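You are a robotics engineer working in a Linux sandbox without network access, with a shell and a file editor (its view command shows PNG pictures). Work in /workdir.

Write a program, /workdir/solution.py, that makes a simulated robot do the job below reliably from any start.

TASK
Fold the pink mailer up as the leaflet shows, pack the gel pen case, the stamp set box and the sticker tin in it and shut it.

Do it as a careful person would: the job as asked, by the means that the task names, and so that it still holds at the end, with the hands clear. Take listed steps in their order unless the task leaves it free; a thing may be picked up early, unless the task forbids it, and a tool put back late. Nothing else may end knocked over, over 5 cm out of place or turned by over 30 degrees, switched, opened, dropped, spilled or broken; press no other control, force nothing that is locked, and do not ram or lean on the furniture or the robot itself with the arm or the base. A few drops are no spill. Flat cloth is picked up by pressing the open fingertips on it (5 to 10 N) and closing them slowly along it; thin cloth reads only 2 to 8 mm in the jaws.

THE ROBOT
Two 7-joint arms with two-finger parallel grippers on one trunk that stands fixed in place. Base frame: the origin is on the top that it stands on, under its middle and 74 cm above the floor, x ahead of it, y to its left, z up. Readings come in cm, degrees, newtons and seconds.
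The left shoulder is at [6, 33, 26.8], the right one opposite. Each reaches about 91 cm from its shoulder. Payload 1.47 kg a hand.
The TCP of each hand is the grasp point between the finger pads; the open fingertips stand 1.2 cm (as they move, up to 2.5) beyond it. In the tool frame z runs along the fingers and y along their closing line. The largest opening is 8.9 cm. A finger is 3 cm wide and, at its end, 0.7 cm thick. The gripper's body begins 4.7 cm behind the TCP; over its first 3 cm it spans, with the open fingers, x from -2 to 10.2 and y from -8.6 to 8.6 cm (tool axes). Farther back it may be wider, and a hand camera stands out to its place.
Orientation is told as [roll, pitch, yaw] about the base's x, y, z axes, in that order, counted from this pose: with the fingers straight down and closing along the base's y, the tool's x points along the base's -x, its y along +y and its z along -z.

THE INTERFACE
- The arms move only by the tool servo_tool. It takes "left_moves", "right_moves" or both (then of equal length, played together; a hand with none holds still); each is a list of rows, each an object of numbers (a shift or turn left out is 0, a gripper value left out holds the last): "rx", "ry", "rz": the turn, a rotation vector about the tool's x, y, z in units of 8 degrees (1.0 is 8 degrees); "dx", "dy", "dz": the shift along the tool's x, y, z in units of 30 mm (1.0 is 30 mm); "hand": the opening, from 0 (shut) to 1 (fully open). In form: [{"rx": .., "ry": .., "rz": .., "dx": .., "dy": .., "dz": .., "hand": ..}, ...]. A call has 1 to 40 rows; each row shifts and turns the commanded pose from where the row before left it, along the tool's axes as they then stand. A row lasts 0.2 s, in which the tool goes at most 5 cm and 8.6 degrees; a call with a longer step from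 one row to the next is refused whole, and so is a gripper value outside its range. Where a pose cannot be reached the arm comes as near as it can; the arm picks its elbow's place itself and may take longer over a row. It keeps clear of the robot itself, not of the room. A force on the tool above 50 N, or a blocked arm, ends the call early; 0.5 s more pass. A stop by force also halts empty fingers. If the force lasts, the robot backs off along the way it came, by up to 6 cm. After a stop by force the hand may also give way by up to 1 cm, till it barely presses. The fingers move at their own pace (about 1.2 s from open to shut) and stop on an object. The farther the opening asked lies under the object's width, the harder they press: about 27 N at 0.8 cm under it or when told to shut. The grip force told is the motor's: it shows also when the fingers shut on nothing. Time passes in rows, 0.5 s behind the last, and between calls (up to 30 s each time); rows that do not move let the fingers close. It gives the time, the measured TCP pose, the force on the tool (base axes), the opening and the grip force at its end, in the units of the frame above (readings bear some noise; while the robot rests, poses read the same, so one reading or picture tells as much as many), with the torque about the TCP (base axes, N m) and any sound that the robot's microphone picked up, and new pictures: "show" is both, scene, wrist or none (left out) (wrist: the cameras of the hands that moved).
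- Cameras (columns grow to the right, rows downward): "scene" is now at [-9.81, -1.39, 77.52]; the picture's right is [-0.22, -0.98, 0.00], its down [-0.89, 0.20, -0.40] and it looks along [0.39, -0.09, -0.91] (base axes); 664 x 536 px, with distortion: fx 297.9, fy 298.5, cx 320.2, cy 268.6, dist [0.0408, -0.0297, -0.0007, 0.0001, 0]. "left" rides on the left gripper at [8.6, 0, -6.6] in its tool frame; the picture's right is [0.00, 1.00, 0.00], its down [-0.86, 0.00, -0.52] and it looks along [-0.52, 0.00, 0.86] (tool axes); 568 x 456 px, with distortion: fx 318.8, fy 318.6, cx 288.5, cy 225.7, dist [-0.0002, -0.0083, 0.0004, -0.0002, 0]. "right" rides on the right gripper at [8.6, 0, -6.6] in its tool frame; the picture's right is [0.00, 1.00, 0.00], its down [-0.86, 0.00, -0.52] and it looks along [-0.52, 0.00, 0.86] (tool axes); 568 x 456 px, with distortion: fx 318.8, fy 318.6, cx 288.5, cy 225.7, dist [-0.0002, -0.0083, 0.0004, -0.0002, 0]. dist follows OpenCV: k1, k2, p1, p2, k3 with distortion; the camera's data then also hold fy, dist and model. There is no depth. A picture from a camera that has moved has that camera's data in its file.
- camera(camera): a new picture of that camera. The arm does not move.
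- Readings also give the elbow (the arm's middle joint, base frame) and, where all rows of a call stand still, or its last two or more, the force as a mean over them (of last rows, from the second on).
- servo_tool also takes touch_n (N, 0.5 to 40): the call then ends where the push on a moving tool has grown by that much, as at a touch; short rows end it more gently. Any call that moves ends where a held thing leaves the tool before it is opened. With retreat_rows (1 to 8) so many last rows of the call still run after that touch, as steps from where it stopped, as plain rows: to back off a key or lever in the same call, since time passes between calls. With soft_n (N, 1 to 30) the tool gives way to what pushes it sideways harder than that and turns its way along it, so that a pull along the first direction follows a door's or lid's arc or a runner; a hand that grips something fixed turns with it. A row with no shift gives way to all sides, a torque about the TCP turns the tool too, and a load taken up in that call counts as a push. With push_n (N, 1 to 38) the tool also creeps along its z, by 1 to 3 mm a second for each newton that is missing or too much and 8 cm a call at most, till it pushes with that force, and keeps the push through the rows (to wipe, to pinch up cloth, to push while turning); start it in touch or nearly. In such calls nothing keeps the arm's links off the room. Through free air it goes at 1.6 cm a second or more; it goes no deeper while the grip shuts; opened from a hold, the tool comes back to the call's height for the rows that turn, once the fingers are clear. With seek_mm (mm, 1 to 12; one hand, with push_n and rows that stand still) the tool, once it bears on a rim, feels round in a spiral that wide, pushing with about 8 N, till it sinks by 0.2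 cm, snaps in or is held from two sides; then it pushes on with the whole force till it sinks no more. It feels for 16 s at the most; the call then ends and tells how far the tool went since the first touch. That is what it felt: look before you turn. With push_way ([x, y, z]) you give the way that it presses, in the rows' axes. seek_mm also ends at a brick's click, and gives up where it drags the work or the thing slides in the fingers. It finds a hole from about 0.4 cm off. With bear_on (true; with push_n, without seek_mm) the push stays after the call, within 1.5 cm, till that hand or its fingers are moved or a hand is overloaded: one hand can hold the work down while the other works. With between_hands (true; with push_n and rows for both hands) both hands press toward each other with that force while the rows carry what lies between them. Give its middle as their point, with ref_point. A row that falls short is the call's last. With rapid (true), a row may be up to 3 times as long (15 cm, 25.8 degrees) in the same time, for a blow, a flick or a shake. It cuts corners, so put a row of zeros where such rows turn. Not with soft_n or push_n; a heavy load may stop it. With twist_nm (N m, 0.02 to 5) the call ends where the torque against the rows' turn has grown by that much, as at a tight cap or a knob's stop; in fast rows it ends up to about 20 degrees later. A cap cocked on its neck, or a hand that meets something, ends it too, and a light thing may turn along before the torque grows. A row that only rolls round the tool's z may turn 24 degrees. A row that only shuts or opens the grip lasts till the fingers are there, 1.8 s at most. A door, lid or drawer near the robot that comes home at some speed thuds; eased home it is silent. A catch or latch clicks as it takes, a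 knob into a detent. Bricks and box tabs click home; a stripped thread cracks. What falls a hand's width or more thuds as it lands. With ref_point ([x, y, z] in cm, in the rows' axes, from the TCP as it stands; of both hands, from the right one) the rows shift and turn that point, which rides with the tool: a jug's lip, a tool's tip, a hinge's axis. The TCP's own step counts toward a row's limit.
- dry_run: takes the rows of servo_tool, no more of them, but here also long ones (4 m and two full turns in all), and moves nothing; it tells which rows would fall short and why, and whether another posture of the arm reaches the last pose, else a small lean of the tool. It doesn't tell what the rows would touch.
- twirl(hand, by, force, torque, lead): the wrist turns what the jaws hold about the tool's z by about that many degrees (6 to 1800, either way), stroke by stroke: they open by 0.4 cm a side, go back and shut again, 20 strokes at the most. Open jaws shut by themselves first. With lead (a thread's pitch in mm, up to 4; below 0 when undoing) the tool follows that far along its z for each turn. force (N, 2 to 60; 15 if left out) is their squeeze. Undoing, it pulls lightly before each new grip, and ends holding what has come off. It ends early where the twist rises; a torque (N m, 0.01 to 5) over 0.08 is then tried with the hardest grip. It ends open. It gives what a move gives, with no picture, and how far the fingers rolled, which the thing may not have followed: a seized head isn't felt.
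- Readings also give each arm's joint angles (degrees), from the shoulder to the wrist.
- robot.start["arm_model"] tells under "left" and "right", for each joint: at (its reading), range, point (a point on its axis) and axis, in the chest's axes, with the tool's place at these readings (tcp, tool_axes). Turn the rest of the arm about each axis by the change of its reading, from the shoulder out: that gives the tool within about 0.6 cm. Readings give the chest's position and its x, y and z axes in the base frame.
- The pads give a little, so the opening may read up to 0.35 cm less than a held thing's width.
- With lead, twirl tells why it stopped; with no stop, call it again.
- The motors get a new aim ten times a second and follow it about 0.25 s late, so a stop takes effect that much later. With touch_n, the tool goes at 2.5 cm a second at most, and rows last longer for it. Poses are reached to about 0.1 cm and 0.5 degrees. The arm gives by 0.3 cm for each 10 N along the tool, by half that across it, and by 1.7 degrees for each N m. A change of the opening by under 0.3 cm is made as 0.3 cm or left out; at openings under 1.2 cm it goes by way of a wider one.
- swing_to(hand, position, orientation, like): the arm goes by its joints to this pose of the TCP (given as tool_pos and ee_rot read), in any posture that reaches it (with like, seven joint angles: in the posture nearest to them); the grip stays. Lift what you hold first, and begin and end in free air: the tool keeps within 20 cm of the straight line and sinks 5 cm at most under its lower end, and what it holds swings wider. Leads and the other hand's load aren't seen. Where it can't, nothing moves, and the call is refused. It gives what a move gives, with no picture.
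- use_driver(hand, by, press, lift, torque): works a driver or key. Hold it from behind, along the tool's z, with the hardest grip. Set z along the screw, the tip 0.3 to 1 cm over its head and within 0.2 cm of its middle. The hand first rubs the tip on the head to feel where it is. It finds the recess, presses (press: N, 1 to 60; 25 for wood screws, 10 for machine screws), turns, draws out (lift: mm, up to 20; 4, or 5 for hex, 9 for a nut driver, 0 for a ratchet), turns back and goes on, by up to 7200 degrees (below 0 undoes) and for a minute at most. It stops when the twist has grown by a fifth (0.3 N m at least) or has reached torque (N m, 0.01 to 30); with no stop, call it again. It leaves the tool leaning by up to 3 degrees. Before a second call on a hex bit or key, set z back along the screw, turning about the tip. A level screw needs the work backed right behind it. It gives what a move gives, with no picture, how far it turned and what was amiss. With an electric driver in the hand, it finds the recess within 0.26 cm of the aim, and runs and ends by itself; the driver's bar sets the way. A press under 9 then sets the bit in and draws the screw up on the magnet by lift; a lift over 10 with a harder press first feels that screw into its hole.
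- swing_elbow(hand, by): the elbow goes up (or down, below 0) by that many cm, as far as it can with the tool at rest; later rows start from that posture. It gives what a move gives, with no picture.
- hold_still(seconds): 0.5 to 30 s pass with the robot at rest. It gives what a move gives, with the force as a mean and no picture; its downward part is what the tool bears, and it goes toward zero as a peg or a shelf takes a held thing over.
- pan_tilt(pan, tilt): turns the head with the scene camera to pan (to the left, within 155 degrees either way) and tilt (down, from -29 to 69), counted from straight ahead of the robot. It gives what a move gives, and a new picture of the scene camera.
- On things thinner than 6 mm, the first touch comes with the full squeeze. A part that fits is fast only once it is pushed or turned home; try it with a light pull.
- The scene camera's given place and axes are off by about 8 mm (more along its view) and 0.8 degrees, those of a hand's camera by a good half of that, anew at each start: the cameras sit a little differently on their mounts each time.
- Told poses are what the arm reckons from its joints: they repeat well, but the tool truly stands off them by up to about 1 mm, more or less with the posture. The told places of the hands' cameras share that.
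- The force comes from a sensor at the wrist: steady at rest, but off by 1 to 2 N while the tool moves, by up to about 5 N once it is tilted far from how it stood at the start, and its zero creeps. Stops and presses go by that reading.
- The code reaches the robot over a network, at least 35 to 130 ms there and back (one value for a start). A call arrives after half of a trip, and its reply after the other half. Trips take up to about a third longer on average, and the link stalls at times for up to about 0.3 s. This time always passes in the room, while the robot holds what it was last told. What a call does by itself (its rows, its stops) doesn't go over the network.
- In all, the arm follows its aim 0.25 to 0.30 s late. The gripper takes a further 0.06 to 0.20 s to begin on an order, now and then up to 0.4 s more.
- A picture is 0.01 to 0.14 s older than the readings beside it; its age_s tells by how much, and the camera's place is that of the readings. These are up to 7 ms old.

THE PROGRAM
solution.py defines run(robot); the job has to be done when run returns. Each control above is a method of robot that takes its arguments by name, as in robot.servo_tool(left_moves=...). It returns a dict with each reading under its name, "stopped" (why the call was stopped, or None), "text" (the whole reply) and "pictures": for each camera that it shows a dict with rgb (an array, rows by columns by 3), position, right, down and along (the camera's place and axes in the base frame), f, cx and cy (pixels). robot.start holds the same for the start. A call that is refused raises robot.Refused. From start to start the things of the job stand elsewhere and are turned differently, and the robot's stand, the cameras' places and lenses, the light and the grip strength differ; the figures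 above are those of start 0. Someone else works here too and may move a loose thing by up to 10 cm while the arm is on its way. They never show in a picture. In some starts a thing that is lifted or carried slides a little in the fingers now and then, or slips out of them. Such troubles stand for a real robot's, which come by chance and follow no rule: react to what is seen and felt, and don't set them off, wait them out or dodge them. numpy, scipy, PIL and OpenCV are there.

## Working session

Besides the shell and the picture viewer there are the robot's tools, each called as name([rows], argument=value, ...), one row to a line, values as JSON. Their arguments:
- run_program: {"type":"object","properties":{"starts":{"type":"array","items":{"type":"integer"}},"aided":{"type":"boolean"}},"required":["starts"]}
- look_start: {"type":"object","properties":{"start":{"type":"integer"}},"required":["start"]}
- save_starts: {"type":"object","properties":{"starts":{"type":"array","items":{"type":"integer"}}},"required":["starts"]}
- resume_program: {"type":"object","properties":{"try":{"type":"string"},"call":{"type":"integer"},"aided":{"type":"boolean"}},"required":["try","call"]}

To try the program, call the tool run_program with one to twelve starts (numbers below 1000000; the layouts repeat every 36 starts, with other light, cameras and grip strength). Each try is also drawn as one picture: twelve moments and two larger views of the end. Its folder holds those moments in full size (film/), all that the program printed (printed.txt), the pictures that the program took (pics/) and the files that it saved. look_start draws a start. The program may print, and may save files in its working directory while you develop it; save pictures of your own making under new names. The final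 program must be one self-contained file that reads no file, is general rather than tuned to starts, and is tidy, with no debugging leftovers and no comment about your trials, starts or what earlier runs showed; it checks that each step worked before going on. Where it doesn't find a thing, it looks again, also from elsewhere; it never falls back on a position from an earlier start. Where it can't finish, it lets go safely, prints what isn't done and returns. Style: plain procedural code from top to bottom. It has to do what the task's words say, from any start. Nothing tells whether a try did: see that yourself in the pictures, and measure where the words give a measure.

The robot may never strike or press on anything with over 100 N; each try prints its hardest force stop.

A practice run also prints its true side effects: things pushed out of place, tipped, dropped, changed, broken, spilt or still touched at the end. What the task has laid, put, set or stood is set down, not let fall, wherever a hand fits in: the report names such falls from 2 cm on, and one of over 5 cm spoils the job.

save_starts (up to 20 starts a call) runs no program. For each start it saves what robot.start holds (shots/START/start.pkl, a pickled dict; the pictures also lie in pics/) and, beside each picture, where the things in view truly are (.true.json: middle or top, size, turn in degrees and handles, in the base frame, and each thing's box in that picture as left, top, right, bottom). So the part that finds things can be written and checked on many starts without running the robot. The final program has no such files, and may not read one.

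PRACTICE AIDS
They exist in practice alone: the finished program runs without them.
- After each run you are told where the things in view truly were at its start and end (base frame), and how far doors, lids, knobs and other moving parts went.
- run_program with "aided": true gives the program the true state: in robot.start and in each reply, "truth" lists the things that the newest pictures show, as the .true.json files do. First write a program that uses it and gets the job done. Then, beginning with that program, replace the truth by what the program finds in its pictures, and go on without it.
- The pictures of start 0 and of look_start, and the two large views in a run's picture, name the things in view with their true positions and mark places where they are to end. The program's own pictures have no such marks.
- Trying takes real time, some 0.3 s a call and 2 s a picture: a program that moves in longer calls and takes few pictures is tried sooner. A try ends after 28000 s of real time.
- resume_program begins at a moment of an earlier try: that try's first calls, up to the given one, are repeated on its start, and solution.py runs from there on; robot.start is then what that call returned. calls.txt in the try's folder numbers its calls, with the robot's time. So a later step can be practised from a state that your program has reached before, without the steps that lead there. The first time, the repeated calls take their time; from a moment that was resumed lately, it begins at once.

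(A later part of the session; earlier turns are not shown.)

```bash
cd /workdir/src; cat c_blank.py d_sight.py e_ways.py
```

```text
# ---------------------------------------------------------------- the mailer
# Its frame lies on the table under the middle of its floor: x to the front wall, y to the left.

CARD = 0.3
HALF_DEPTH, HALF_WIDTH, WALL = 5.75, 9.58, 6.65
EAR_HINGE, WING_HINGE, LID_HINGE, TUCK_HINGE = 9.25, 8.42, -12.49, -23.65


def both_halves(half):
    return half + [(x, -y) for x, y in half[::-1]]


def list_panels():
    """Per panel, as the blank lies flat: its parent, a point of its crease, the way it extends and its outline."""
    panels = {
        'floor': (None, None, None, both_halves([(5.75, 9.58), (-5.75, 9.58)])),
        'front': ('floor', (5.75, 0), (1, 0), both_halves([(12.4, 9.25), (5.75, 9.25)])),
        'back': ('floor', (-5.75, 0), (-1, 0), both_halves([(-5.75, 9.25), (LID_HINGE, 9.25)])),
        'lid': ('back', (LID_HINGE, 0), (-1, 0), both_halves([(LID_HINGE, 8.42), (TUCK_HINGE, 8.42)])),
        'tuck': ('lid', (TUCK_HINGE, 0), (-1, 0), both_halves([(TUCK_HINGE, 8.0), (-27.7, 8.0), (-29.15, 7.4), (-29.78, 6.0)]))}
    ear = [(6.03, 9.25), (12.2, 9.25), (12.2, 11.7), (10.7, 14.55), (6.03, 14.55)]
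    for hand, s in SIDE.items():
        for name, parent, crease, outline in (
                ('front ear', 'front', EAR_HINGE, ear),
                ('back ear', 'back', EAR_HINGE, [(-x, y) for x, y in ear]),
                ('outer', 'floor', 9.58, [(5.9, 9.58), (5.9, 16.28), (-5.9, 16.28), (-5.9, 9.58)]),
                ('top', hand + ' outer', 16.28, [(5.45, 16.28), (5.45, 16.97), (-5.45, 16.97), (-5.45, 16.28)]),
                ('inner', hand + ' top', 16.97, [(5.45, 16.97), (5.2, 23.45), (-5.2, 23.45), (-5.45, 16.97)]),
                ('wing', 'lid', WING_HINGE, [(-12.7, 8.42), (-13.35, 10.3), (-15.0, 12.5), (-17.6, 14.22), (-20.95, 14.22), (-23.0, 8.42)])):
            panels[hand + ' ' + name] = parent, (0, s * crease), (0, s), [(x, s * y) for x, y in outline]
    return panels


PANELS = list_panels()


def panel_poses(folds):
    """Where each panel has gone from the flat blank, given the creases' angles."""
    poses = {}
    for name, (parent, crease, way, _) in PANELS.items():
        if parent is None:
            poses[name] = np.eye(4)
        elif folds.get(name):
            poses[name] = poses[parent] @ about([*crease, CARD / 2], np.cross([*way, 0], Z), folds[name])
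        else:
            poses[name] = poses[parent]
    return poses


# ---------------------------------------------------------------- seeing

POST = np.array([(-7, 0, z, 5.0) for z in range(0, 45, 4)])
MOUNT_DOUBT = np.array([0.4, 0.4, 0.7, 0.45, 0.45, 0.45])


def take_picture(hand):
    picture = dict(STATE['robot'].camera(camera=hand)['pictures'][hand], hand=hand)
    picture['balls'] = np.vstack([robot_balls(h) for h in HANDS] + [POST])
    return prepared(picture)


def prepared(picture):
    """The picture with its tints (red and blue against green), its pinkness and the part that the robot leaves free."""
    rgb = cv2.GaussianBlur(picture['rgb'].astype(np.float32), (0, 0), 0.7)
    logs = np.log(rgb + 10)
    red, blue = logs[..., 0] - logs[..., 1], logs[..., 2] - logs[..., 1]
    faded = np.interp(rgb[..., 1], [155, 200], [1, 2.5]).astype(np.float32)
    pink = np.clip(faded * np.minimum(red + blue, 2 * (red - blue)), 0, 0.6) * np.clip((rgb[..., 0] - 30) / 35, 0, 1)
    free = np.ones(pink.shape, np.uint8)
    balls = picture['balls']
    depths = apply(inverse(camera_pose(picture)), balls[:, :3])[:, 2]
    for pixel, radius, depth in zip(project(picture, balls[:, :3]), balls[:, 3], depths):
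        if depth > 2 * radius:
            cv2.circle(free, tuple(int(c) for c in pixel), int(picture['f'] * radius / depth), 0, -1)
    return dict(picture, red=red, blue=blue, light=rgb.mean(-1), pink=pink, free=free.astype(np.float32))


def camera_pose(picture, mount=None):
    """The camera's pose: as told, and corrected for the way it sits on its mount."""
    mount = STATE['mount'][picture['hand']] if mount is None else mount
    told = pose(picture['position'], np.column_stack([picture['right'], picture['down'], picture['along']]))
    return told @ pose(mount[:3], Rotation.from_rotvec(mount[3:], degrees=True).as_matrix())


def project(picture, points, mount=None):
    p = apply(inverse(camera_pose(picture, mount)), points)
    x, y = np.moveaxis(p[..., :2] / np.maximum(p[..., 2:], 0.5), -1, 0)
    k1, k2, p1, p2, k3 = picture['dist']
    r2 = np.minimum(x * x + y * y, 2.0)
    gain = 1 + r2 * (k1 + r2 * (k2 + r2 * k3))
    near = r2 < 2.0
    return np.stack([picture['cx'] + picture['f'] * (x * gain + near * (2 * p1 * x * y + p2 * (r2 + 2 * x * x))),
                     picture['cy'] + picture['fy'] * (y * gain + near * (2 * p2 * x * y + p1 * (r2 + 2 * y * y)))], -1)


def sample(image, pixels):
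    pixels = np.clip(pixels, -100, 2000).astype(np.float32)
    return cv2.remap(image, pixels[..., 0], pixels[..., 1], cv2.INTER_LINEAR)


def plane(corner, size, cell, z):
    """The points of a level grid; rows run along x and columns along y."""
    x, y = np.meshgrid(*[c + np.arange(0, s, cell) for c, s in zip(corner, size)], indexing='ij')
    return np.stack([x, y, np.full_like(x, z, float)], -1)


def stencil(outlines, yaw, cell, reach):
    """A mask of outlines turned by an angle, with their origin in its middle."""
    half = int(reach / cell)
    mask = np.zeros((2 * half + 1,) * 2, np.uint8)
    for corners in outlines:
        corners = np.asarray(corners, float)[:, :2] @ turn(Z, yaw)[:2, :2].T / cell + half
        cv2.fillPoly(mask, [np.round(corners[:, ::-1] * 16).astype(np.int32)], 255, cv2.LINE_AA, 4)
    return mask.astype(np.float32) / 255


def correlate(grid, mask):
    return cv2.filter2D(grid.astype(np.float32), -1, mask, borderType=cv2.BORDER_CONSTANT)


def list_rim_points():
    """Points along the panels' edges: the panel's number, the point and one a little outside it."""
    rows = []
    for number, panel in enumerate(PANELS.values()):
        corners = np.array(panel[3], float)
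        for a, b in zip(corners, np.roll(corners, -1, 0)):
            out = unit([b[1] - a[1], a[0] - b[0]])
            out *= np.sign(out @ (a + b - 2 * corners.mean(0)))
            count = int(np.linalg.norm(b - a) / 0.6)
            along = unit(b - a)
            for share in (np.arange(count) + 0.5) / max(count, 1):
                p = a + share * (b - a)
                rows.append([number, *p, CARD / 2, *(p + 0.2 * along), CARD / 2, *(p + 0.2 * out), CARD / 2])
    rows = np.array(rows)
    return rows[:, 0].astype(int), rows[:, 1:].reshape(-1, 3, 3)


RIM_PANEL, RIM_POINTS = list_rim_points()


def rim_points(B, folds):
    poses = (B @ np.array(list(panel_poses(folds).values())))[RIM_PANEL]
    return np.einsum('nij,nkj->nki', poses[:, :3, :3], RIM_POINTS) + poses[:, None, :3, 3]


def silhouette(picture, B, folds, mount=None):
    mask = np.zeros(picture['pink'].shape, np.uint8)
    for name, T in panel_poses(folds).items():
        corners = project(picture, apply(B @ T, [(x, y, CARD / 2) for x, y in PANELS[name][3]]), mount)
        cv2.fillPoly(mask, [np.round(np.clip(corners, -2000, 2000) * 16).astype(np.int32)], 1, cv2.LINE_8, 4)
    return mask.astype(np.float32)


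def outline(picture, B, folds, mount=None):
    """The rim points that lie on the model's outline in a picture: their numbers, places, normals and pixels to the cm."""
    points = rim_points(B, folds)
    at, along, out = np.moveaxis(project(picture, points, mount), 1, 0)
    normal = (along - at)[:, ::-1] * [1, -1]
    normal /= np.linalg.norm(normal, axis=1, keepdims=True) + 1e-9
    normal *= np.sign(np.sum(normal * (out - at), 1, keepdims=True))
    scale = picture['f'] / np.linalg.norm(points[:, 0] - picture['position'], axis=1, keepdims=True)
    across = at[:, None] + normal[:, None] * (scale * [-0.5, 0.3, 0.55, 0.9])[..., None]
    inside = sample(silhouette(picture, B, folds, mount), across) > 0.5
    chosen = np.flatnonzero(inside[:, 0] & ~inside[:, 1:].any(1) & (sample(picture['free'], across).min(1) > 0.99))
    return chosen, at[chosen], normal[chosen], scale[chosen]


def match_edges(picture, B, folds, mount, reach):
    """Pairs the model's outline with pink edges up to a distance away.
    Gives the rim points' numbers, their normals, the edges' places in the picture, and how many were looked for."""
    chosen, at, normal, scale = outline(picture, B, folds, mount)
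    if not len(chosen):
        return chosen, normal, at, 0
    steps = np.arange(-int(reach * scale.max()) - 4, int(reach * scale.max()) + 5)
    line = at[:, None] + normal[:, None] * steps[:, None]
    profile = sample(picture['pink'], line)
    drop = (profile[:, :-4] + profile[:, 1:-3] - profile[:, 3:-1] - profile[:, 4:]) / 2
    steps = steps[2:-2]
    worth = np.minimum(drop, 0.2 + 0.2 * drop) * (1 - 0.5 * (steps / (reach * scale + 1)) ** 2) * (sample(picture['free'], line)[:, 2:-2] > 0.99)
    best = np.clip(np.argmax(worth, 1), 1, len(steps) - 2)
    rows = np.arange(len(best))
    before, peak, after = (drop[rows, best + k] for k in (-1, 0, 1))
    offset = steps[best] + np.clip(0.5 * (after - before) / np.maximum(2 * peak - before - after, 1e-3), -1.5, 1.5)
    good = (peak > 0.13) & (worth[rows, best] > 0.07)
    return chosen[good], normal[good], (at + normal * offset[:, None])[good], len(chosen)


def fit_mailer(pictures, B, folds, loose=(), calibrate=False, reaches=(2.0, 1.2, 0.7, 0.4, 0.3)):
    """Fits the mailer's pose, its loose creases and perhaps the cameras' mounts to the outline in pictures.
    Gives the pose, the creases' angles, the mounts and the share of the outline that agrees."""
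    count = 3 + len(loose)
    doubt = np.r_[3.0, 3.0, 10.0, [15.0] * len(loose), np.tile(MOUNT_DOUBT, 2 * calibrate)]
    values = np.r_[np.zeros(count), [m for hand in HANDS for m in STATE['mount'][hand]] * calibrate]

    def model(values):
        mounts = dict(zip(HANDS, values[count:].reshape(2, 6))) if calibrate else STATE['mount']
        return B @ flat_pose(*values[:3]), dict(folds, **{n: folds.get(n, 0) + v for n, v in zip(loose, values[3:])}), mounts

    def misses(values):
        now, angles, mounts = model(values)
        points = rim_points(now, angles)[:, 0]
        return np.concatenate([np.sum((project(p, points[chosen], mounts[p['hand']]) - edges) * normal, 1)
                               for p, (chosen, normal, edges, _) in zip(pictures, matches)])

    for reach in reaches:
        now, angles, mounts = model(values)
        matches = [match_edges(p, now, angles, mounts[p['hand']], reach) for p in pictures]
        for _ in range(3):
            miss = misses(values)
            J = np.array([misses(values + 0.01 * e) - miss for e in np.eye(len(values))]).T / 0.01
            weight = 0.4 / (1 + (miss / (4.0 * reach)) ** 2) ** 2
            values = values - np.linalg.solve(J.T * weight @ J + np.diag(doubt ** -2), J.T * weight @ miss + values / doubt ** 2)
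    looked = sum(m[3] for m in matches)
    return (*model(values), np.sum(np.abs(misses(values)) < 2.0) / max(looked, 40))


def search_mailer(picture, B, folds):
    """The pose near B at which the mailer's outline best parts pink from the rest of a picture."""
    chosen = outline(picture, B, folds)[0]
    if not len(chosen):
        return B
    points = rim_points(np.eye(4), folds)[chosen]
    frames = np.array([B @ flat_pose(x, y, yaw) for x in np.arange(-12, 13, 1.5) for y in np.arange(-12, 13, 1.5) for yaw in range(-42, 43, 7)])
    inner, outer = (sample(np.minimum(picture['pink'], 0.3), project(picture, carried(frames, points[:, 0] + k * (points[:, 2] - points[:, 0]))))
                    for k in (-5, 5))
    return frames[np.argmax(np.mean(inner - outer, 1))]


# ---------------------------------------------------------------- the map of the table

MAP_CORNER, MAP_SIZE = np.array([-20.0, -110.0]), (120, 220)
BLANK_OUTLINES = [panel[3] for panel in PANELS.values()]


def map_layers(pictures):
    """Per square centimetre of the table's plane: whether it is seen, pink, dark or of the table's colour.
    Each spot is taken from the nearest picture that is not too bright there."""
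    grid = plane(MAP_CORNER - 0.25, MAP_SIZE, 0.5, 0.0)
    nearest = np.full(grid.shape[:2], np.inf)
    layers = np.zeros(grid.shape[:2] + (4,), np.float32)
    for picture in pictures:
        pixels = project(picture, grid)
        red, blue, light, pink, free = (sample(picture[name], pixels) for name in ('red', 'blue', 'light', 'pink', 'free'))
        seen = free > 0.99
        bright = np.percentile(light[seen], 90)
        plain = seen & (light > 0.6 * bright) & (pink < 0.2)
        table = (np.hypot(red - np.median(red[plain]), 0.7 * (blue - np.median(blue[plain]))) < 0.11) & (light > 0.35 * bright)
        distance = np.where(seen, np.linalg.norm(grid - picture['position'], axis=-1) * (1 + (light > 195)), np.inf)
        layers[distance < nearest] = np.stack([seen, pink > 0.25, light < 0.3 * bright, table], -1)[distance < nearest]
        nearest = np.minimum(nearest, distance)
    return np.moveaxis(cv2.resize(layers, MAP_SIZE[::-1], interpolation=cv2.INTER_AREA), -1, 0)


def find_blank(pictures):
    """The flat blank's rough pose in the pictures, or None."""
    seen, pink, dark, table = map_layers(pictures)
    best = 0, None
    for yaw in range(-180, 180, 4):
        inner = stencil(BLANK_OUTLINES, yaw, 1.0, 35)
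        around = cv2.dilate(inner, np.ones((5, 5))) - inner
        score = (correlate(pink - (seen - pink), inner) - correlate(pink, around)) / inner.sum()
        cell = np.unravel_index(np.argmax(score), score.shape)
        if score[cell] > best[0]:
            best = score[cell], flat_pose(*(MAP_CORNER + cell), yaw)
    return best[1] if best[0] > 0.4 else None


# ---------------------------------------------------------------- the things to pack

# Their length, width and height, and their tint (red, blue) against the table.
ITEMS = {'gel pen case': ((13.5, 4.0, 1.6), (-0.75, 0.0)),
         'stamp set box': ((9.5, 4.8, 1.7), (0.0, -0.7)),
         'sticker tin': ((7.0, 4.5, 1.6), (0.1, 0.45))}
BOARD = 0.6


def oblong(length, width):
    return both_halves([(length / 2, width / 2), (-length / 2, width / 2)])


def find_item(picture, name, corner, size, cell, base=BOARD, yaws=range(0, 180, 6)):
    """Looks in a part of the table for an item's coloured rim round its white label. Gives how well it fits, and its pose."""
    (length, width, height), tint = ITEMS[name]
    pixels = project(picture, plane(corner, size, cell, base + height))
    red, blue, light, free = (sample(picture[layer], pixels) for layer in ('red', 'blue', 'light', 'free'))
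    tints = np.stack([red - 0.11, blue + 0.16], -1)
    along, aside = tints @ unit(tint), np.abs(tints @ unit([-tint[1], tint[0]]))
    colour = np.clip((along - 1.5 * np.maximum(aside - 0.12, 0)) / np.linalg.norm(tint), 0, 1) * np.clip(light / 40, 0, 1) * free
    scores = []
    for yaw in yaws:
        whole, label, halo = (stencil([oblong(*s)], yaw, cell, length / 2 + 2) for s in (
            (length, width), (0.72 * length, 0.56 * width), (length + 3, width + 3)))
        rim = (whole - label) / np.sum(whole - label)
        rest = 0.6 * label / label.sum() + 0.4 * (halo - whole) / np.sum(halo - whole)
        on_rim, off_rim = correlate(colour, rim), correlate(colour, rest)
        spread = np.sqrt(np.maximum(2 * correlate(colour ** 2, rim + rest) - (on_rim + off_rim) ** 2, 0))
        scores.append((on_rim - off_rim) / (spread + 0.12))
    scores = np.array(scores)
    k, i, j = np.unravel_index(np.argmax(scores), scores.shape)
    return scores[k, i, j], flat_pose(corner[0] + i * cell, corner[1] + j * cell, yaws[k], base)


# ---------------------------------------------------------------- the hands' ways round the mailer
# A way is a list of waypoints in the mailer's frame, for the left hand. The right hand takes its mirror image.

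MIRROR = np.diag([1.0, -1.0, 1.0, 1.0])
RIM, LIFTED = 7.0, 75
HINGE = np.array([-HALF_DEPTH, 0, 6.89])


def sided(hand, way):
    return way if hand == 'left' else [(MIRROR @ T @ MIRROR, width) for T, width in way]


def leaning(lean, camera=X, ahead=0.0):
    """Tool axes with the wrist leaning out to the side, and perhaps a little to the front."""
    return turn(Y, ahead) @ tool_axes(Z * cos(lean) + Y * sin(lean), camera)


def pokes(points, lean=52, ahead=0.0):
    """Shut fingers that come in from the side."""
    return [fingers_at(point, leaning(lean, X, ahead)) for point in points]


def prop(point, axes):
    """Shut fingers with their lowest corner on a point."""
    return fingers_at(point, axes, 0.0, -np.sign(np.round(axes[2, :2], 3)) * [1.4, 0.6])


def pad(x, y, z, tilt, width=FULL, lean=0.0):
    """The front finger's tip on a point, the hand closing across the front wall."""
    axes = leaning(lean, Y, tilt)
    return fingers_at([x, y, z], axes, width, (0, width / 2 * np.sign(axes[0, 1])))


def front_pinch(y=4.0, z=3.0, width=0.0, angle=90):
    """Fingers on either side of the front wall, which stands at an angle."""
    T, _ = fingers_at([HALF_DEPTH, y, z], leaning(15, Y), max(width, CARD))
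    return about([HALF_DEPTH, 0, CARD / 2], Y, 90 - angle) @ T, width


def straddle(x, y, z, width):
    """Fingers on either side of a side wall."""
    return fingers_at([x, y, z], leaning(0, X, 4), width)


def roller(y, z, lean, width):
    """The inner finger's tip on a point, the hand closing across a side wall."""
    axes = leaning(lean, X, 4)
    return fingers_at([0.5, y, z], axes, width, (0, -np.sign(axes[1, 1]) * width / 2))


def on_rim(y, z):
    return fingers_at([0, y, z], leaning(20, Y), FULL, (-1.5, 0))


def edges(points, y=2.0, edge=-1, ahead=6):
    """The rear (-1) or front (1) lower corner of shut fingers on points (x, z)."""
    axes = leaning(50, X, ahead)
    return [fingers_at([x, y, z], axes, 0.0, (1.5 * edge, -0.65 * np.sign(axes[2, 1]))) for x, z in points]


LOOKOUT = pokes([(6, 17, 22)], 25)
WING_VIEW, LID_VIEW = pokes([(-6, 21, 19)], 42), pokes([(0, 22, 15)], 50)
LOOKOUTS = LOOKOUT + pokes([(12, 18, 28)], 15) + pokes([(8, 6, 36)], 0)
OVERLOOKS = [fingers_at(point, leaning(15, -Y)) for point in ([-4, 11, 24], [16, 8, 20])]
ON_FLOOR = [fingers_at([0, 0, CARD], leaning(0), 7.0), fingers_at([0, 6, CARD], leaning(20, Y), 7.0, (1.5, 0))]


def lifting_way(y):
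    """The front finger goes under the half raised front wall, carries its edge up and ends astride the wall."""
    y = min(y + 5, 4)
    way = [pad(13.5, y, 2, 15), pad(13, y, 0.25, 15)]
    for angle in (8, 16, 24, 32, 42, 52, 62, 73):
        x, z = HALF_DEPTH + 0.15 * sin(angle) + WALL * cos(angle), 0.15 - 0.15 * cos(angle) + WALL * sin(angle)
        bite, lag = np.interp(angle, [32, 50], [0.5, 0.1]), np.interp(angle, [8, 42, 73], [0.7, 0.9, 3.4])
        way.append(pad(x - bite - lag * sin(15) / cos(15), y, max(0.25, z - lag), 15, lean=np.interp(angle, [42, 73], [0, 15])))
    return way + [pad(6.75, y, 2.85, 15, 1.5, 15), front_pinch(y, angle=LIFTED)]


def tipped(angle):
    """How the front wall moves when the floor is tipped over the back crease and the wall is kept nearly upright."""
    return (shift(z=-np.interp(angle, [60, 90], [0, 0.15])) @ about([-HALF_DEPTH, 0, CARD / 2], -Y, angle)
            @ about([HALF_DEPTH, 0, CARD / 2], -Y, min(5, angle / 9) - angle))


def ear_way(end, wall, up):
    """Round an ear of the front (1) or back (-1) wall, which stands at an angle, folding it in."""
    sweep = [(-2.6 if end > 0 else -3.3, 13.3), (1.0, 13.1), (3.5, 11.6), (5.2, 9.6), (5.0, 7.5), (4.0, 5.9), (2.9, 5.2)]
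    return pokes([(end * (HALF_DEPTH + up * cos(wall) - inside * sin(wall)), y,
                   CARD / 2 + up * sin(wall) + max(0, inside - 1.5) * cos(wall)) for inside, y in sweep])


TO_FRONT_EAR = pokes([(8.4, 16, 11)])
TO_BACK_EAR = pokes([(1, 6, 3), (0, 9, 3.5), (0, 12, 5), (-1, 17.5, 4), (-9.5, 17.5, 3)])
FROM_BACK_EAR = pokes([(-2, 5.4, 3), (-1.2, 5.4, 9), (0, 17.5, 11)])
RIGHTING_BACK = pokes([(-15, 17.5, 12), (-15, 12.8, 12), (-6, 12.8, 13.5), (-11, 12.8, 13.5), (-11, 17.5, 13.5), (0, 17.5, 13)])
UNDER_SIDE = [roller(26, 11, 42, 0), roller(25, 2.8, 42, 0), roller(21.6, 2.8, 42, 0)]
SIDE_UP = [roller(9.7 + 12.3 * cos(a), 12.3 * sin(a), 43, np.interp(a, [10, 85], [0, 5.0])) for a in (25, 40, 55, 70, 85)]
SIDE_OVER = [roller(*row) for row in (
    (9.0, 11.0, 40, 5.0), (7.4, 10.0, 30, 4.8), (6.6, 8.8, 20, 4.6), (6.5, 7.0, 10, 4.5), (6.5, 5.8, 0, 4.4), (6.5, 4.2, 0, 3.9),
    (6.5, 2.3, 0, 3.5), (6.8, 1.9, 0, 3.1), *[(9.8 - width, 0.95, 0, width) for width in np.arange(2.8, 1.2, -0.3)], (8.75, 0.95, 0, 1.0))]
SIDE_AGAIN = [roller(*row) for row in (
    (14, 14, 50, 7.0), (14, 8.6, 50, 7.0), (10, 8.6, 50, 7.0), (7.8, 9.6, 50, 7.0), (6.2, 10, 50, 7.0), (6.6, 8.5, 40, 5.2), (6.5, 7.0, 20, 4.5))] + SIDE_OVER[4:]


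def wing_way(lid):
    """Round a wing of the lid, which leans forward by an angle, folding it in; and the way out again.
    The push begins low down and far out, where it bends the wing's crease sooner than the lid's."""
    sweep = [(7, 19, 5.6), (-3.6, 19, 2.7), (-3.6, 12.5, 2.7), (0, 12.5, 2.7), (1.8, 11.7, 2.9), (3.2, 10.5, 3.8), (4.6, 8.6, 5.0),
             (4.8, 6.3, 5.6), (3.6, 4.6, 5.6), (2.0, 3.8, 5.6)]
    out = [(5.7, 4.5, 5.6), (8.2, 7, 5.6), (8.7, 17, 5.6)]
    return [pokes(apply(about(HINGE, Y, lid), HINGE + part)) for part in (sweep, out)]


def bending_way():
    """Against the lid's inside, bending it back."""
    spots = [apply(about(HINGE, Y, angle), HINGE + [1.7, 3.8, 6.5]) for angle in (0, -20, -40, -62)]
    return pokes([(1, 15, 14), (0, 3.8, 13.4)] + spots, ahead=18)


def lid_spot(lid, along):
    """A point (x, z) on the lid's outside."""
    return apply(about(HINGE, Y, lid), HINGE + [-CARD / 2, 0, along])[::2]


def behind_lid(lid):
    return [edges([lid_spot(lid - 15, 9.5)], y, 1, 0)[0] for y in (19, 6)]


TUCK_BEND = edges([(9.5, 7.3), (9.45, 4.5), (9.35, 1.7), (8.75, 2.6), (7.9, 4.0), (6.9, 5.8), (5.8, 7.4), (4.4, 7.8)])
TUCK_ROUND = edges([(6.5, 7.6), (10, 8), (10.5, 14), (6.3, 14.5)])
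TUCK_IN = edges([(6.3, 12), (5.6, 10.9), (4.5, 10.6), (3.1, 10.7), (3.3, 9.6), (3.8, 8.4), (4.3, 7.5)])
LID_HOME = edges([lid_spot(a, 10) for a in (58, 70, 78, 85, 90, 91.5)], 2, 1, 0)


def item_grasp(end, lean, back):
    """Fingers across an item, in the frame under its middle, with the camera over one end and the wrist leaning to the other."""
    axes = tool_axes(Z * cos(lean) - end * X * sin(lean), end * X)
    return pose([-end * back, 0, 0.4 + 1.5 * sin(lean)], axes)


GRASPS = [item_grasp(end, lean, back) for lean, back in ((0, 0.0), (20, 0.0), (20, 2.4)) for end in (1, -1)]
```

```bash
cd /workdir/src; cat f_plan.py; cd ../dev; cat mk.py sm.py fz.py off.py; ls
```

```text
# ---------------------------------------------------------------- choosing where to work

COLUMNS = np.array([(6.0, 33.0, 6.3), (6.0, -33.0, 6.3), (-7.0, 0.0, 5.5)])
COARSE_HAND = np.array([(0, 0, 1.2, 1.6), (0, 3, -6.5, 3.2), (0, -3, -6.5, 3.2), (8.8, 0, -6.8, 3.0), (0, 0, -13, 5.5), (0, 0, -25, 5.2)])
STEPS = np.array([1.5, 1.5, 6.0])
# For each stage: the panels that lie flat, and how far forward the floor needs the table under it.
FLAT, WALLED, FORMED = ('floor', 'outer', 'inner', 'back', 'wing', 'tuck'), ('floor', 'outer', 'inner'), ('floor',)
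BORNE = {FLAT: 0.0, WALLED: 3.5, FORMED: 4.5}


def inside_table(dark):
    """How far each spot is inside the table's edges. They are square to each other, and the dark floor shows beyond them."""
    cells = plane(MAP_CORNER, MAP_SIZE, 1.0, 0.0)[..., :2]

    def edge(angle, floor):
        out = cells @ [cos(angle), sin(angle)]
        steps = np.correlate(np.histogram(out[floor], np.arange(0.5, 120))[0], np.repeat([-1, 1], 4))
        return steps.max(), np.argmax(steps) + 4.0 - out

    longest = max(range(360), key=lambda angle: edge(angle, dark)[0])
    inside = np.full(dark.shape, 100.0)
    for angle in longest + np.arange(0, 360, 90):
        step, gap = edge(angle, dark & (inside > 1))
        if step > 50:
            inside = np.minimum(inside, gap)
    return inside


def map_room(pictures, B):
    """Notes how far each spot of the table is from its edge and from the low and the tall things on it."""
    seen, pink, dark, table = (layer > 0.5 for layer in map_layers(pictures))
    cells = plane(MAP_CORNER, MAP_SIZE, 1.0, 0.0)
    blank = np.zeros(seen.shape, np.uint8)
    for corners in BLANK_OUTLINES:
        cv2.fillPoly(blank, [np.round(apply(B, [(*p, 0) for p in corners])[:, 1::-1] - MAP_CORNER[::-1]).astype(np.int32)], 1)
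    STATE['room'] = {'table': inside_table(dark & (cells[..., 0] > -5))}
    things = (STATE['room']['table'] > 1) & seen & ~table & ~dark & ~ndimage.binary_dilation(blank, iterations=3)
    things = ndimage.binary_opening(things, np.ones((2, 2)))
    low = np.min([np.linalg.norm(cells - I[:3, 3], axis=-1) for I in STATE['items'].values()], 0) < 12
    for name, mask in (('low', things & low), ('tall', things & ~low)):
        mask[0, 0] = True
        mask = ndimage.binary_fill_holes(ndimage.binary_closing(mask, iterations=2) | mask)
        STATE['room'][name] = ndimage.distance_transform_edt(~mask) - ndimage.distance_transform_edt(mask)


def room(name, points):
    cells = (points[..., :2] - MAP_CORNER).reshape(-1, 2).T
    return ndimage.map_coordinates(STATE['room'][name], cells, order=1, mode='nearest').reshape(points.shape[:-1])


def column_gap(points):
    return np.min([np.hypot(points[..., 0] - x, points[..., 1] - y) - radius for x, y, radius in COLUMNS], 0)


def leeway(hand, frames, way, shortest=SHORTEST):
    """For each frame, the least room (cm) that the arm has along a way: to its limits, the robot and the things around."""
    least = np.full(len(frames), np.inf)
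    radii = COARSE_HAND[:, 3]
    for T, _ in way:
        poses = frames @ T
        length, balls = stretch(hand, poses), carried(poses, COARSE_HAND[:, :3])
        gaps = [column_gap(balls) - radii - 3] + [np.hypot(np.maximum(room(name, balls), 0), np.maximum(balls[..., 2] - top, 0)) - radii + 1.5
                                                   for name, top in (('low', 1.5), ('tall', 8))]
        apart = np.min(np.linalg.norm((balls - shoulder(OTHER[hand]))[..., :2], axis=-1) - 9.7 - 1.6 * radii, 1)
        least = np.min([least, apart, LONGEST + 1 - length, length - shortest, (174 - np.abs(wrist_roll(hand, poses))) / 5, *np.min(gaps, 2)], 0)
    return least


def worry(gap, wanted=3.0):
    return np.maximum(wanted - gap, 0) ** 2 + 25 * np.maximum(-gap, 0)


def unease(hand, frames, way, shortest=SHORTEST):
    return worry(leeway(hand, frames, sided(hand, way), shortest))


def lying_points(names):
    """Points round the edges of those panels whose names hold one of these words."""
    numbers = [number for number, name in enumerate(PANELS) if any(word in name for word in names)]
    return RIM_POINTS[np.isin(RIM_PANEL, numbers), 0][::6]


def item_gap(points):
    return np.min([np.linalg.norm(np.maximum(np.abs(apply(inverse(I), points)[..., :2]) - np.array(ITEMS[name][0][:2]) / 2, 0), axis=-1)
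                   for name, I in STATE['items'].items()], 0)


def crowding(frames, names):
    """How badly these panels, lying flat, would run into things, or the floor over the table's edge.
    For a toll, the side walls alone may lie over the rim of the items' board."""
    points = carried(frames, lying_points(names))
    corners = carried(frames, [(x, y, 0) for x in (-HALF_DEPTH, BORNE[names]) for y in (-HALF_WIDTH, HALF_WIDTH)])
    low, tall = room('low', points).min(1), room('tall', points).min(1)
    cost = worry(np.minimum(low, tall) - 0.5, 2.0)
    if names == WALLED:
        cost = np.minimum(cost, 6 + worry(np.min([low + 4.5, item_gap(points).min(1), tall], 0) - 0.5, 2.0))
    return 2 * cost + worry(room('table', corners).min(1), 2.0)


def lifting_choices():
    """Props on the floor for the helping hand, each with the place, nearly in line, where the leading hand pushes on the front edge."""
    return [(prop([-2.9, y, CARD], turn(Z, back) @ leaning(lean)), 3.5 - y)
            for lean in (35, 48) for y in (4.5, 8.0, 1.0) for back in (30, 5, 55)]


def tipping_choices():
    """Props on the back wall for the helping hand, well to the side of the leading hand."""
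    return [prop([-10.5, max(y, 8 - STATE['pinch']), CARD], turn(Z, back) @ leaning(lean, -Y))
            for lean, back, y in ((40, 45, 5), (48, 30, 6), (48, 12, 7.5))]


def lifting_unease(lead, frames):
    leading = {y: unease(lead, frames, [pad(13, y, 0, 3), lifting_way(y)[0], *lifting_way(y)[-3::2]], UPRIGHT_SHORTEST) for y in (2.5, -1.0, -4.5)}
    return np.array([unease(OTHER[lead], frames, [spot]) + leading[y] + 0.2 * k for k, (spot, y) in enumerate(lifting_choices())])


def tipping_unease(lead, frames):
    way = [(tipped(angle) @ front_pinch(STATE['pinch'])[0], 0) for angle in (0, 90, 138)]
    swept = column_gap(carried(frames, lying_points(('tuck', 'wing', 'back ear', 'inner')))).min(1)
    return (np.array([unease(OTHER[lead], frames, [spot]) + k for k, spot in enumerate(tipping_choices())])
            + unease(lead, frames, way, UPRIGHT_SHORTEST) + worry(swept - 0.5, 2.0))


def walls_unease(lead, frames):
    both = ear_way(1, 90, 3)[::6] + TO_BACK_EAR[-1:] + ear_way(-1, 80, 1.5)[::6] + [UNDER_SIDE[1], SIDE_UP[-1], SIDE_OVER[-1]]
    return unease(lead, frames, both + [front_pinch(STATE['pinch']), bending_way()[-1]]) + unease(OTHER[lead], frames, both + RIGHTING_BACK[:2])


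def grasp_leeway(hand, frames):
    """For each grasp and each frame of an item, the room that the arm has, less a toll for the less plain grasps."""
    return np.array([leeway(hand, frames, [(shift(z=z) @ G @ shift(z=-2), 0) for z in (3, 12)]) - 0.7 * (k // 2) for k, G in enumerate(GRASPS)])


def closing_unease(lead, frames):
    wing = [wing_way(-20)[0][k] for k in (1, 2, -1)]
    total = unease(lead, frames, wing + [front_pinch(2), *behind_lid(-20), TUCK_BEND[2], LID_HOME[-1]])
    total += unease(OTHER[lead], frames, wing + [on_rim(9.1, RIM)])
    putting = {hand: grasp_leeway(hand, frames @ flat_pose(0, 0, 90)).reshape(-1, 2, len(frames)).max(1) for hand in HANDS}
    for I in STATE['items'].values():
        taking = {hand: grasp_leeway(hand, I[None]).reshape(-1, 2, 1).max(1) for hand in HANDS}
        total += worry(np.max([np.minimum(taking[hand], putting[hand]) for hand in HANDS], (0, 1))) / 2
        x, y, _ = np.einsum('nji,nj->in', frames[:, :3, :3], I[:3, 3] - frames[:, :3, 3])
        total += worry(np.hypot(np.maximum(np.abs(x + 3) - 8.5, 0), np.maximum(np.abs(y) - 14.2, 0)) - 7, 5.0) / 3
    return total


def grid_round(B, turns=11):
    """Poses of the mailer round its present one."""
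    offsets = np.stack(np.meshgrid(*[np.arange(-n, n + 1) for n in (16, 22, turns)], indexing='ij'), -1)
    spots = offsets * STEPS + [B[0, 3], B[1, 3], yaw_of(B)]
    frames = np.tile(np.eye(4), (spots.size // 3, 1, 1))
    frames[:, :2, 3] = spots.reshape(-1, 3)[:, :2]
    frames[:, :3, :3] = Rotation.from_euler('z', spots.reshape(-1, 3)[:, 2:], degrees=True).as_matrix()
    return spots, frames


def cheapest_path(spots, toll, cost):
    """The poses from the grid's middle to where the cost, with the tolls on the way there, is least."""
    toll, cost = toll.reshape(spots.shape[:3]), cost.reshape(spots.shape[:3])
    start = tuple(np.array(toll.shape) // 2)
    strides = 0.1 * np.linalg.norm(np.indices((3, 3, 3)) - 1, axis=0)
    total = np.full(toll.shape, 1e9)
    total[start] = 0.0
    for _ in range(60):
        total = np.minimum(total, ndimage.grey_erosion(total, structure=-strides, mode='nearest') + toll)
    cell = np.unravel_index(np.argmin(total + cost + 2 * (total > 0)), total.shape)
    STATE['planned'] = round(total[cell], 1), round(cost[cell], 1)  # dev
    path = [spots[cell]]
    padded = np.pad(total, 1, constant_values=1e9)
    while cell != start:
        near = padded[tuple(slice(c, c + 3) for c in cell)] + strides
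        near[1, 1, 1] = 1e9
        cell = tuple(np.array(cell) + np.unravel_index(np.argmin(near), near.shape) - 1)
        path.append(spots[cell])
    path = np.array(path[::-1])
    path[1:-1] = (path[:-2] + path[1:-1] + path[2:]) / 3
    return [flat_pose(*spot) for spot in path[1:]]


def plan_slide(lead, lying):
    """Where to slide the mailer by its front wall for the next stage, with an eye on the later ones."""
    spots, frames = grid_round(STATE['box'])
    crowded = crowding(frames, lying)
    cost = closing_unease(lead, frames)
    if lying != FORMED:
        cost = 0.2 * np.minimum(cost, 30) + walls_unease(lead, frames)
    if lying == FLAT:
        cost = 0.2 * np.minimum(cost, 30) + tipping_unease(lead, frames).min(0)
    x, y, yaw = spots.reshape(-1, 3).T
    askew = (yaw / 25) ** 2 + (np.maximum(33 - x, 0) / 5) ** 2 + (np.maximum(np.abs(y) - 30, 0) / 12) ** 2
    pinch = front_pinch(STATE['pinch'], angle=LIFTED if lying == FLAT else 90)
    return cheapest_path(spots, 0.05 * (crowded + unease(lead, frames, [pinch], UPRIGHT_SHORTEST)), cost + crowded + askew)


def starting_unease(lead, frames):
    return lifting_unease(lead, frames).min(0) + unease(OTHER[lead], frames, LOOKOUT) / 8 + 6 * (SIDE[lead] * frames[:, 1, 3] < 0)


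def dragging_leeway(hand, spot):
    """The room that an arm has with its fingertips on a spot of the floor; more than is needed hardly counts."""
    gap = leeway(hand, STATE['box'][None], sided(hand, [spot]))[0]
    return min(gap, 4) + 0.01 * gap - 0.3 * (spot is not ON_FLOOR[0])


def plan_drag(hand, spot):
    """Where to drag the flat blank so that both hands get at it. Dragging does not turn it."""
    spots, frames = grid_round(STATE['box'], 0)
    crowded = crowding(frames, FLAT)
    cost = np.min([starting_unease(lead, frames) for lead in HANDS], 0)
    return cheapest_path(spots, 0.1 * (crowded + unease(hand, frames, [spot])), cost + crowded)
# mk.py [RUN:CALL] [watch=a,b] [old=f,g] [files] : joins src and dev helpers into solution.py
# old=f,g : keep the replayed run's own source, and take only these functions from src
import sys, glob, re
new = ''.join(open(f).read() for f in sorted(glob.glob('../src/*.py')))
src = new + open('dev.py').read()
for a in sys.argv[1:]:
    if a.startswith('watch='): src += f'WATCH = {tuple(a[6:].split(","))!r}\n'
    elif a.startswith('stop='): src += f'STOP = {a[5:]!r}\n'
    elif a.startswith('old='):
        tail = src[src.rindex('REPLAY = ('):]
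        src = open(glob.glob(f'../runs/{run}*/solution.py')[0]).read() + tail
        for n in a[4:].split(','):
            r = new[new.index(f'def {n}('):]; src += '\n' + r[:re.search(r'\n\n\n(?=\S)|\n*\Z', r).start()] + f'\nif {n!r} in TRACED: _traced({n!r})\n'
    elif ':' in a: run = a.split(':')[0]; src += f'REPLAY = ({run!r}, {a.split(":")[1]})\n'
    else: src += open(a).read()
open('../solution.py', 'w').write(src); compile(src, 'solution.py', 'exec')
import sys,glob,re
for a in sys.argv[1:]:
  for d in sorted(glob.glob(f'/workdir/runs/{a}*')):
    L=open(d+'/log.txt').read().replace('np.float64','').replace('array','').splitlines(); print('#',d[14:],L[-1].split(']')[0]+']',open(d+'/printed.txt').read().strip()[-300:])
    for k,l in enumerate(L):
        show=re.search(r'stopped|short|BAD|TROUBLE|failed|not seen|refused|no posture|elbow|put False|again',l) or ('] lead' in l and (l.count('[')>3 or int(l.split()[4])>10))
        m=re.search(r'look \w ok ([\d.]+) moved\((\S+) (\S+) (\S+)\).*true \((\S+) (\S+) z(\S+) y(\S+) t(\S+)\)',l)
        if m:
            s,dx,dy,dr,x,y,z,r,t=map(float,m.groups())
            show=show or s<0.65 or max(abs(dx),abs(dy))>1.5 or abs(dr)>4 or (k>5 and (max(abs(x),abs(y))>0.45 or abs(r)>2)) or z>0.6
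            if 'pressed' in L[k-1]: l=L[k-1].split(']')[1]+l.split('true')[1]; show=1
            elif k==len(L)-1: show=1
        if '] side ' in l: l+=L[k+1].split(']')[1]; show=not re.search(r'width (0\.[89]|1\.0).*clicks 2$',l)
        if 'sticks out' in l and float(l.split()[-1])>30: show=1
        if show: print('  ',re.sub(r'; the commanded.*|\(the readings.*|..\w+ hand out of reach.*?can: |; short by.*','',l)[:260])
from tape import *
T=tape(sys.argv[1])
for k in range(int(sys.argv[2]),int(sys.argv[3])+1):
    r=T[k][1]
    if isinstance(r,dict) and 'left_tool_pos' in r: print(k,T[k][0][:3],*[f"{h[0]}{np.round(r[h+'_tool_pos'],2)} F{np.round(r[h+'_wrist_force']).astype(int)} w{r[h+'_gripper_width']:.1f}"+(f" {np.round(r[h+'_joint angles']).astype(int)}" if h in sys.argv[4:] else '') for h in('left','right')])
# offline helpers
import sys, glob, time; sys.path.insert(0,'/workdir/dev')
import numpy as np, cv2
def note(*a): print(*a)
for f in sorted(glob.glob('/workdir/src/*.py')): exec(open(f).read())
from sh import load, sheet
STATE.update(clicks=0,folds={},items={},pinch=4.0,mount={h:np.zeros(6) for h in HANDS})
def old(s):
    if 'balls' in s: return prepared(s)
    cam=pose(s['position'],np.column_stack([s['right'],s['down'],s['along']]))
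    T,w=s['aim'][s['hand']]; b=hand_balls(w); y=33*SIDE[s['hand']]
    balls=np.vstack([np.c_[apply(T,b[:,:3]),b[:,3]]]+[[[6,q,z,6.5] for z in range(0,30,4)] for q in(33,-33)])
    return prepared(dict(s,balls=balls))
def tr(s,n='pink mailer'):
    return next((t for t in s['truth'] if t['name']==n),None)
def tbox(s):
    m=tr(s); return flat_pose(*m['centre'][:2],m['yaw']%180-90) if m else None
def err(B,T):
    d=inverse(T)@B; return f'({d[0,3]:5.2f} {d[1,3]:5.2f} {yaw_of(d):4.1f})'
def overlay(p,B,folds,reach=0.4):
    im=p['rgb'].copy(); im[p['free']<.5]=im[p['free']<.5]//2+np.uint8([0,0,70])
    for n,T in panel_poses(folds).items():
        cv2.polylines(im,[np.clip(project(p,apply(B@T,[(x,y,.15) for x,y in PANELS[n][3]]))*16,-3e4,3e4).astype(np.int32)],True,(0,255,255),1,cv2.LINE_AA,4)
    for e in match_edges(p,B,folds,None,reach)[2]: cv2.circle(im,(int(e[0]+.5),int(e[1]+.5)),1,(255,255,0),-1)
    return im
clean.py
dev.py
dev0.py
e1.py
e10.py
e11.py
e12.py
e13.py
e2.py
e3.py
e4.py
e5.py
e6.py
e7.py
e8.py
e9.py
ed.py
f1.py
f10.py
f11.py
f2.py
f3.py
f4.py
f5.py
f6.py
f7.py
f8.py
f9.py
fz.py
g1.py
geo.py
h1.py
ik1.py
keys.pkl
lay.py
lib0.py
log.txt
lw.sh
m046.pkl
maps.py
mk.py
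mock.py
mont.py
off.py
ortho.py
p0.py
p1.py
p2.py
p3.py
q0.py
q1.py
q10.py
q11.py
q12.py
q13.py
q2.py
q3.py
q4.py
q5.py
q6.py
q7.py
q8.py
q9.py
r1.py
r10.py
r2.py
r3.py
r4.py
r5.py
r6.py
r7.py
r8.py
r9.py
sh.py
sm.py
surveys.pkl
t.py
t1.py
t2.py
t3.py
tape.py
v1.py
w1.py
w2.py
x1.py
x2.py
x3.py
x4.py
x5.py
x6.py
x7.py
x8.py
```

resume_program(try="103_start439", call=95, aided=true)

```text
start 439: the program ran to its end; ended at 257 s after 89 calls; force stops 0; side effects: none; picture: runs/104_start439/film.png
truly, at the start (base frame, cm): pink mailer middle [37.1, -55.3, 0.2], turned 104.0 degrees; gel pen case middle [19.3, -21.3, 1.4], turned 163.0 degrees; pink mailer inside top [36.7, -55.4, 0.3], turned 104.0 degrees; stamp set box middle [21.7, -13.1, 1.5], turned 163.0 degrees; sticker tin middle [24.1, -5.0, 1.4], turned 163.0 degrees; pink mailer front wall middle [45.9, -53.1, 0.2], turned to 0.0 degrees (shut 90.0, open 0.0); pink mailer right outer wall middle [34.0, -42.7, 0.2], turned to -0.0 degrees (shut 90.0, open 0.0); pink mailer right front ear middle [43.0, -41.7, 0.2], turned to -0.0 degrees (shut 90.0, open 0.0); pink mailer right wall top middle [33.1, -39.1, 0.2], turned to 0.0 degrees (shut 90.0, open 0.0); pink mailer back wall middle [28.2, -57.5, 0.2], turned to -0.0 degrees (shut 90.0, open 0.0); pink mailer right back ear middle [25.6, -46.0, 0.2], turned to 0.0 degrees (shut 90.0, open 0.0); order board middle [21.7, -13.1, 0.3], turned 163.0 degrees; pink mailer right inner wall middle [32.2, -35.6, 0.2], turned to 0.0 degrees (shut 90.0, open 0.0); burnisher middle [41.5, 19.0, 1.2], turned 94.0 degrees; pink mailer left front ear middle [48.6, -64.6, 0.2], turned to -0.0 degrees (shut 90.0, open 0.0); pink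 mailer left outer wall middle [40.2, -67.8, 0.2], turned to -0.0 degrees (shut 90.0, open 0.0)
truly, at the end (base frame, cm): pink mailer middle [41.4, -21.3, 0.2], turned 76.0 degrees; gel pen case middle [19.3, -21.3, 1.4], turned 163.0 degrees; pink mailer inside top [41.0, -21.2, 0.3], turned 76.0 degrees; stamp set box middle [21.7, -13.1, 1.5], turned 163.0 degrees; sticker tin middle [24.1, -5.0, 1.4], turned 163.0 degrees; pink mailer front wall middle [49.0, -23.2, 2.7], turned to 50.4 degrees (shut 90.0, open 0.0); pink mailer right front ear middle [49.3, -14.0, 4.3], turned to 96.0 degrees (shut 90.0, open 0.0); pink mailer back wall middle [34.8, -19.6, 3.4], turned to 72.5 degrees (shut 90.0, open 0.0); pink mailer right back ear middle [39.5, -11.3, 4.0], turned to 90.3 degrees (shut 90.0, open 0.0); pink mailer right outer wall middle [44.6, -8.7, 0.2], turned to 0.0 degrees (shut 90.0, open 0.0); pink mailer left front ear middle [44.9, -33.7, 3.7], turned to 40.7 degrees (shut 90.0, open 0.0); pink mailer left outer wall middle [38.2, -33.8, 0.2], turned to 0.0 degrees (shut 90.0, open 0.0); pink mailer lid middle [30.8, -18.6, 11.2], turned to -16.6 degrees (shut 90.0, open 0.0); pink mailer left back ear middle [32.0, -31.0, 3.2], turned to 0.0 degrees (shut 90.0, open 0.0); pink mailer right wall top middle [45.5, -5.1, 0.2], turned to -0.0 degrees (shut 90.0, open 0.0); pink mailer left wall top middle [37.3, -37.4, 0.2], turned to 0.0 degrees (shut 90.0, open 0.0)
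truly, parts that move: pink mailer front wall turns from 90 (shut) to 0 (open) degrees: 0 at the start, -43.7 to 89.9 on the way, 50.4 at the end; pink mailer right outer wall turns from 90 (shut) to 0 (open) degrees: -0 at the start, -1.5 to 0.8 on the way, 0 at the end; pink mailer right front ear turns from 90 (shut) to 0 (open) degrees: -0 at the start, -0 to 166.5 on the way, 96 at the end; pink mailer right wall top turns from 90 (shut) to 0 (open) degrees: 0 at the start, 0 to 0 on the way, -0 at the end; pink mailer back wall turns from 90 (shut) to 0 (open) degrees: -0 at the start, -0.3 to 137.1 on the way, 72.5 at the end; pink mailer right back ear turns from 90 (shut) to 0 (open) degrees: 0 at the start, -0.9 to 158.9 on the way, 90.3 at the end; pink mailer right inner wall turns from 90 (shut) to 0 (open) degrees: 0 at the start, 0 to 0 on the way, -0 at the end; pink mailer left front ear turns from 90 (shut) to 0 (open) degrees: -0 at the start, -0 to 80.4 on the way, 40.7 at the end
dev stop
```

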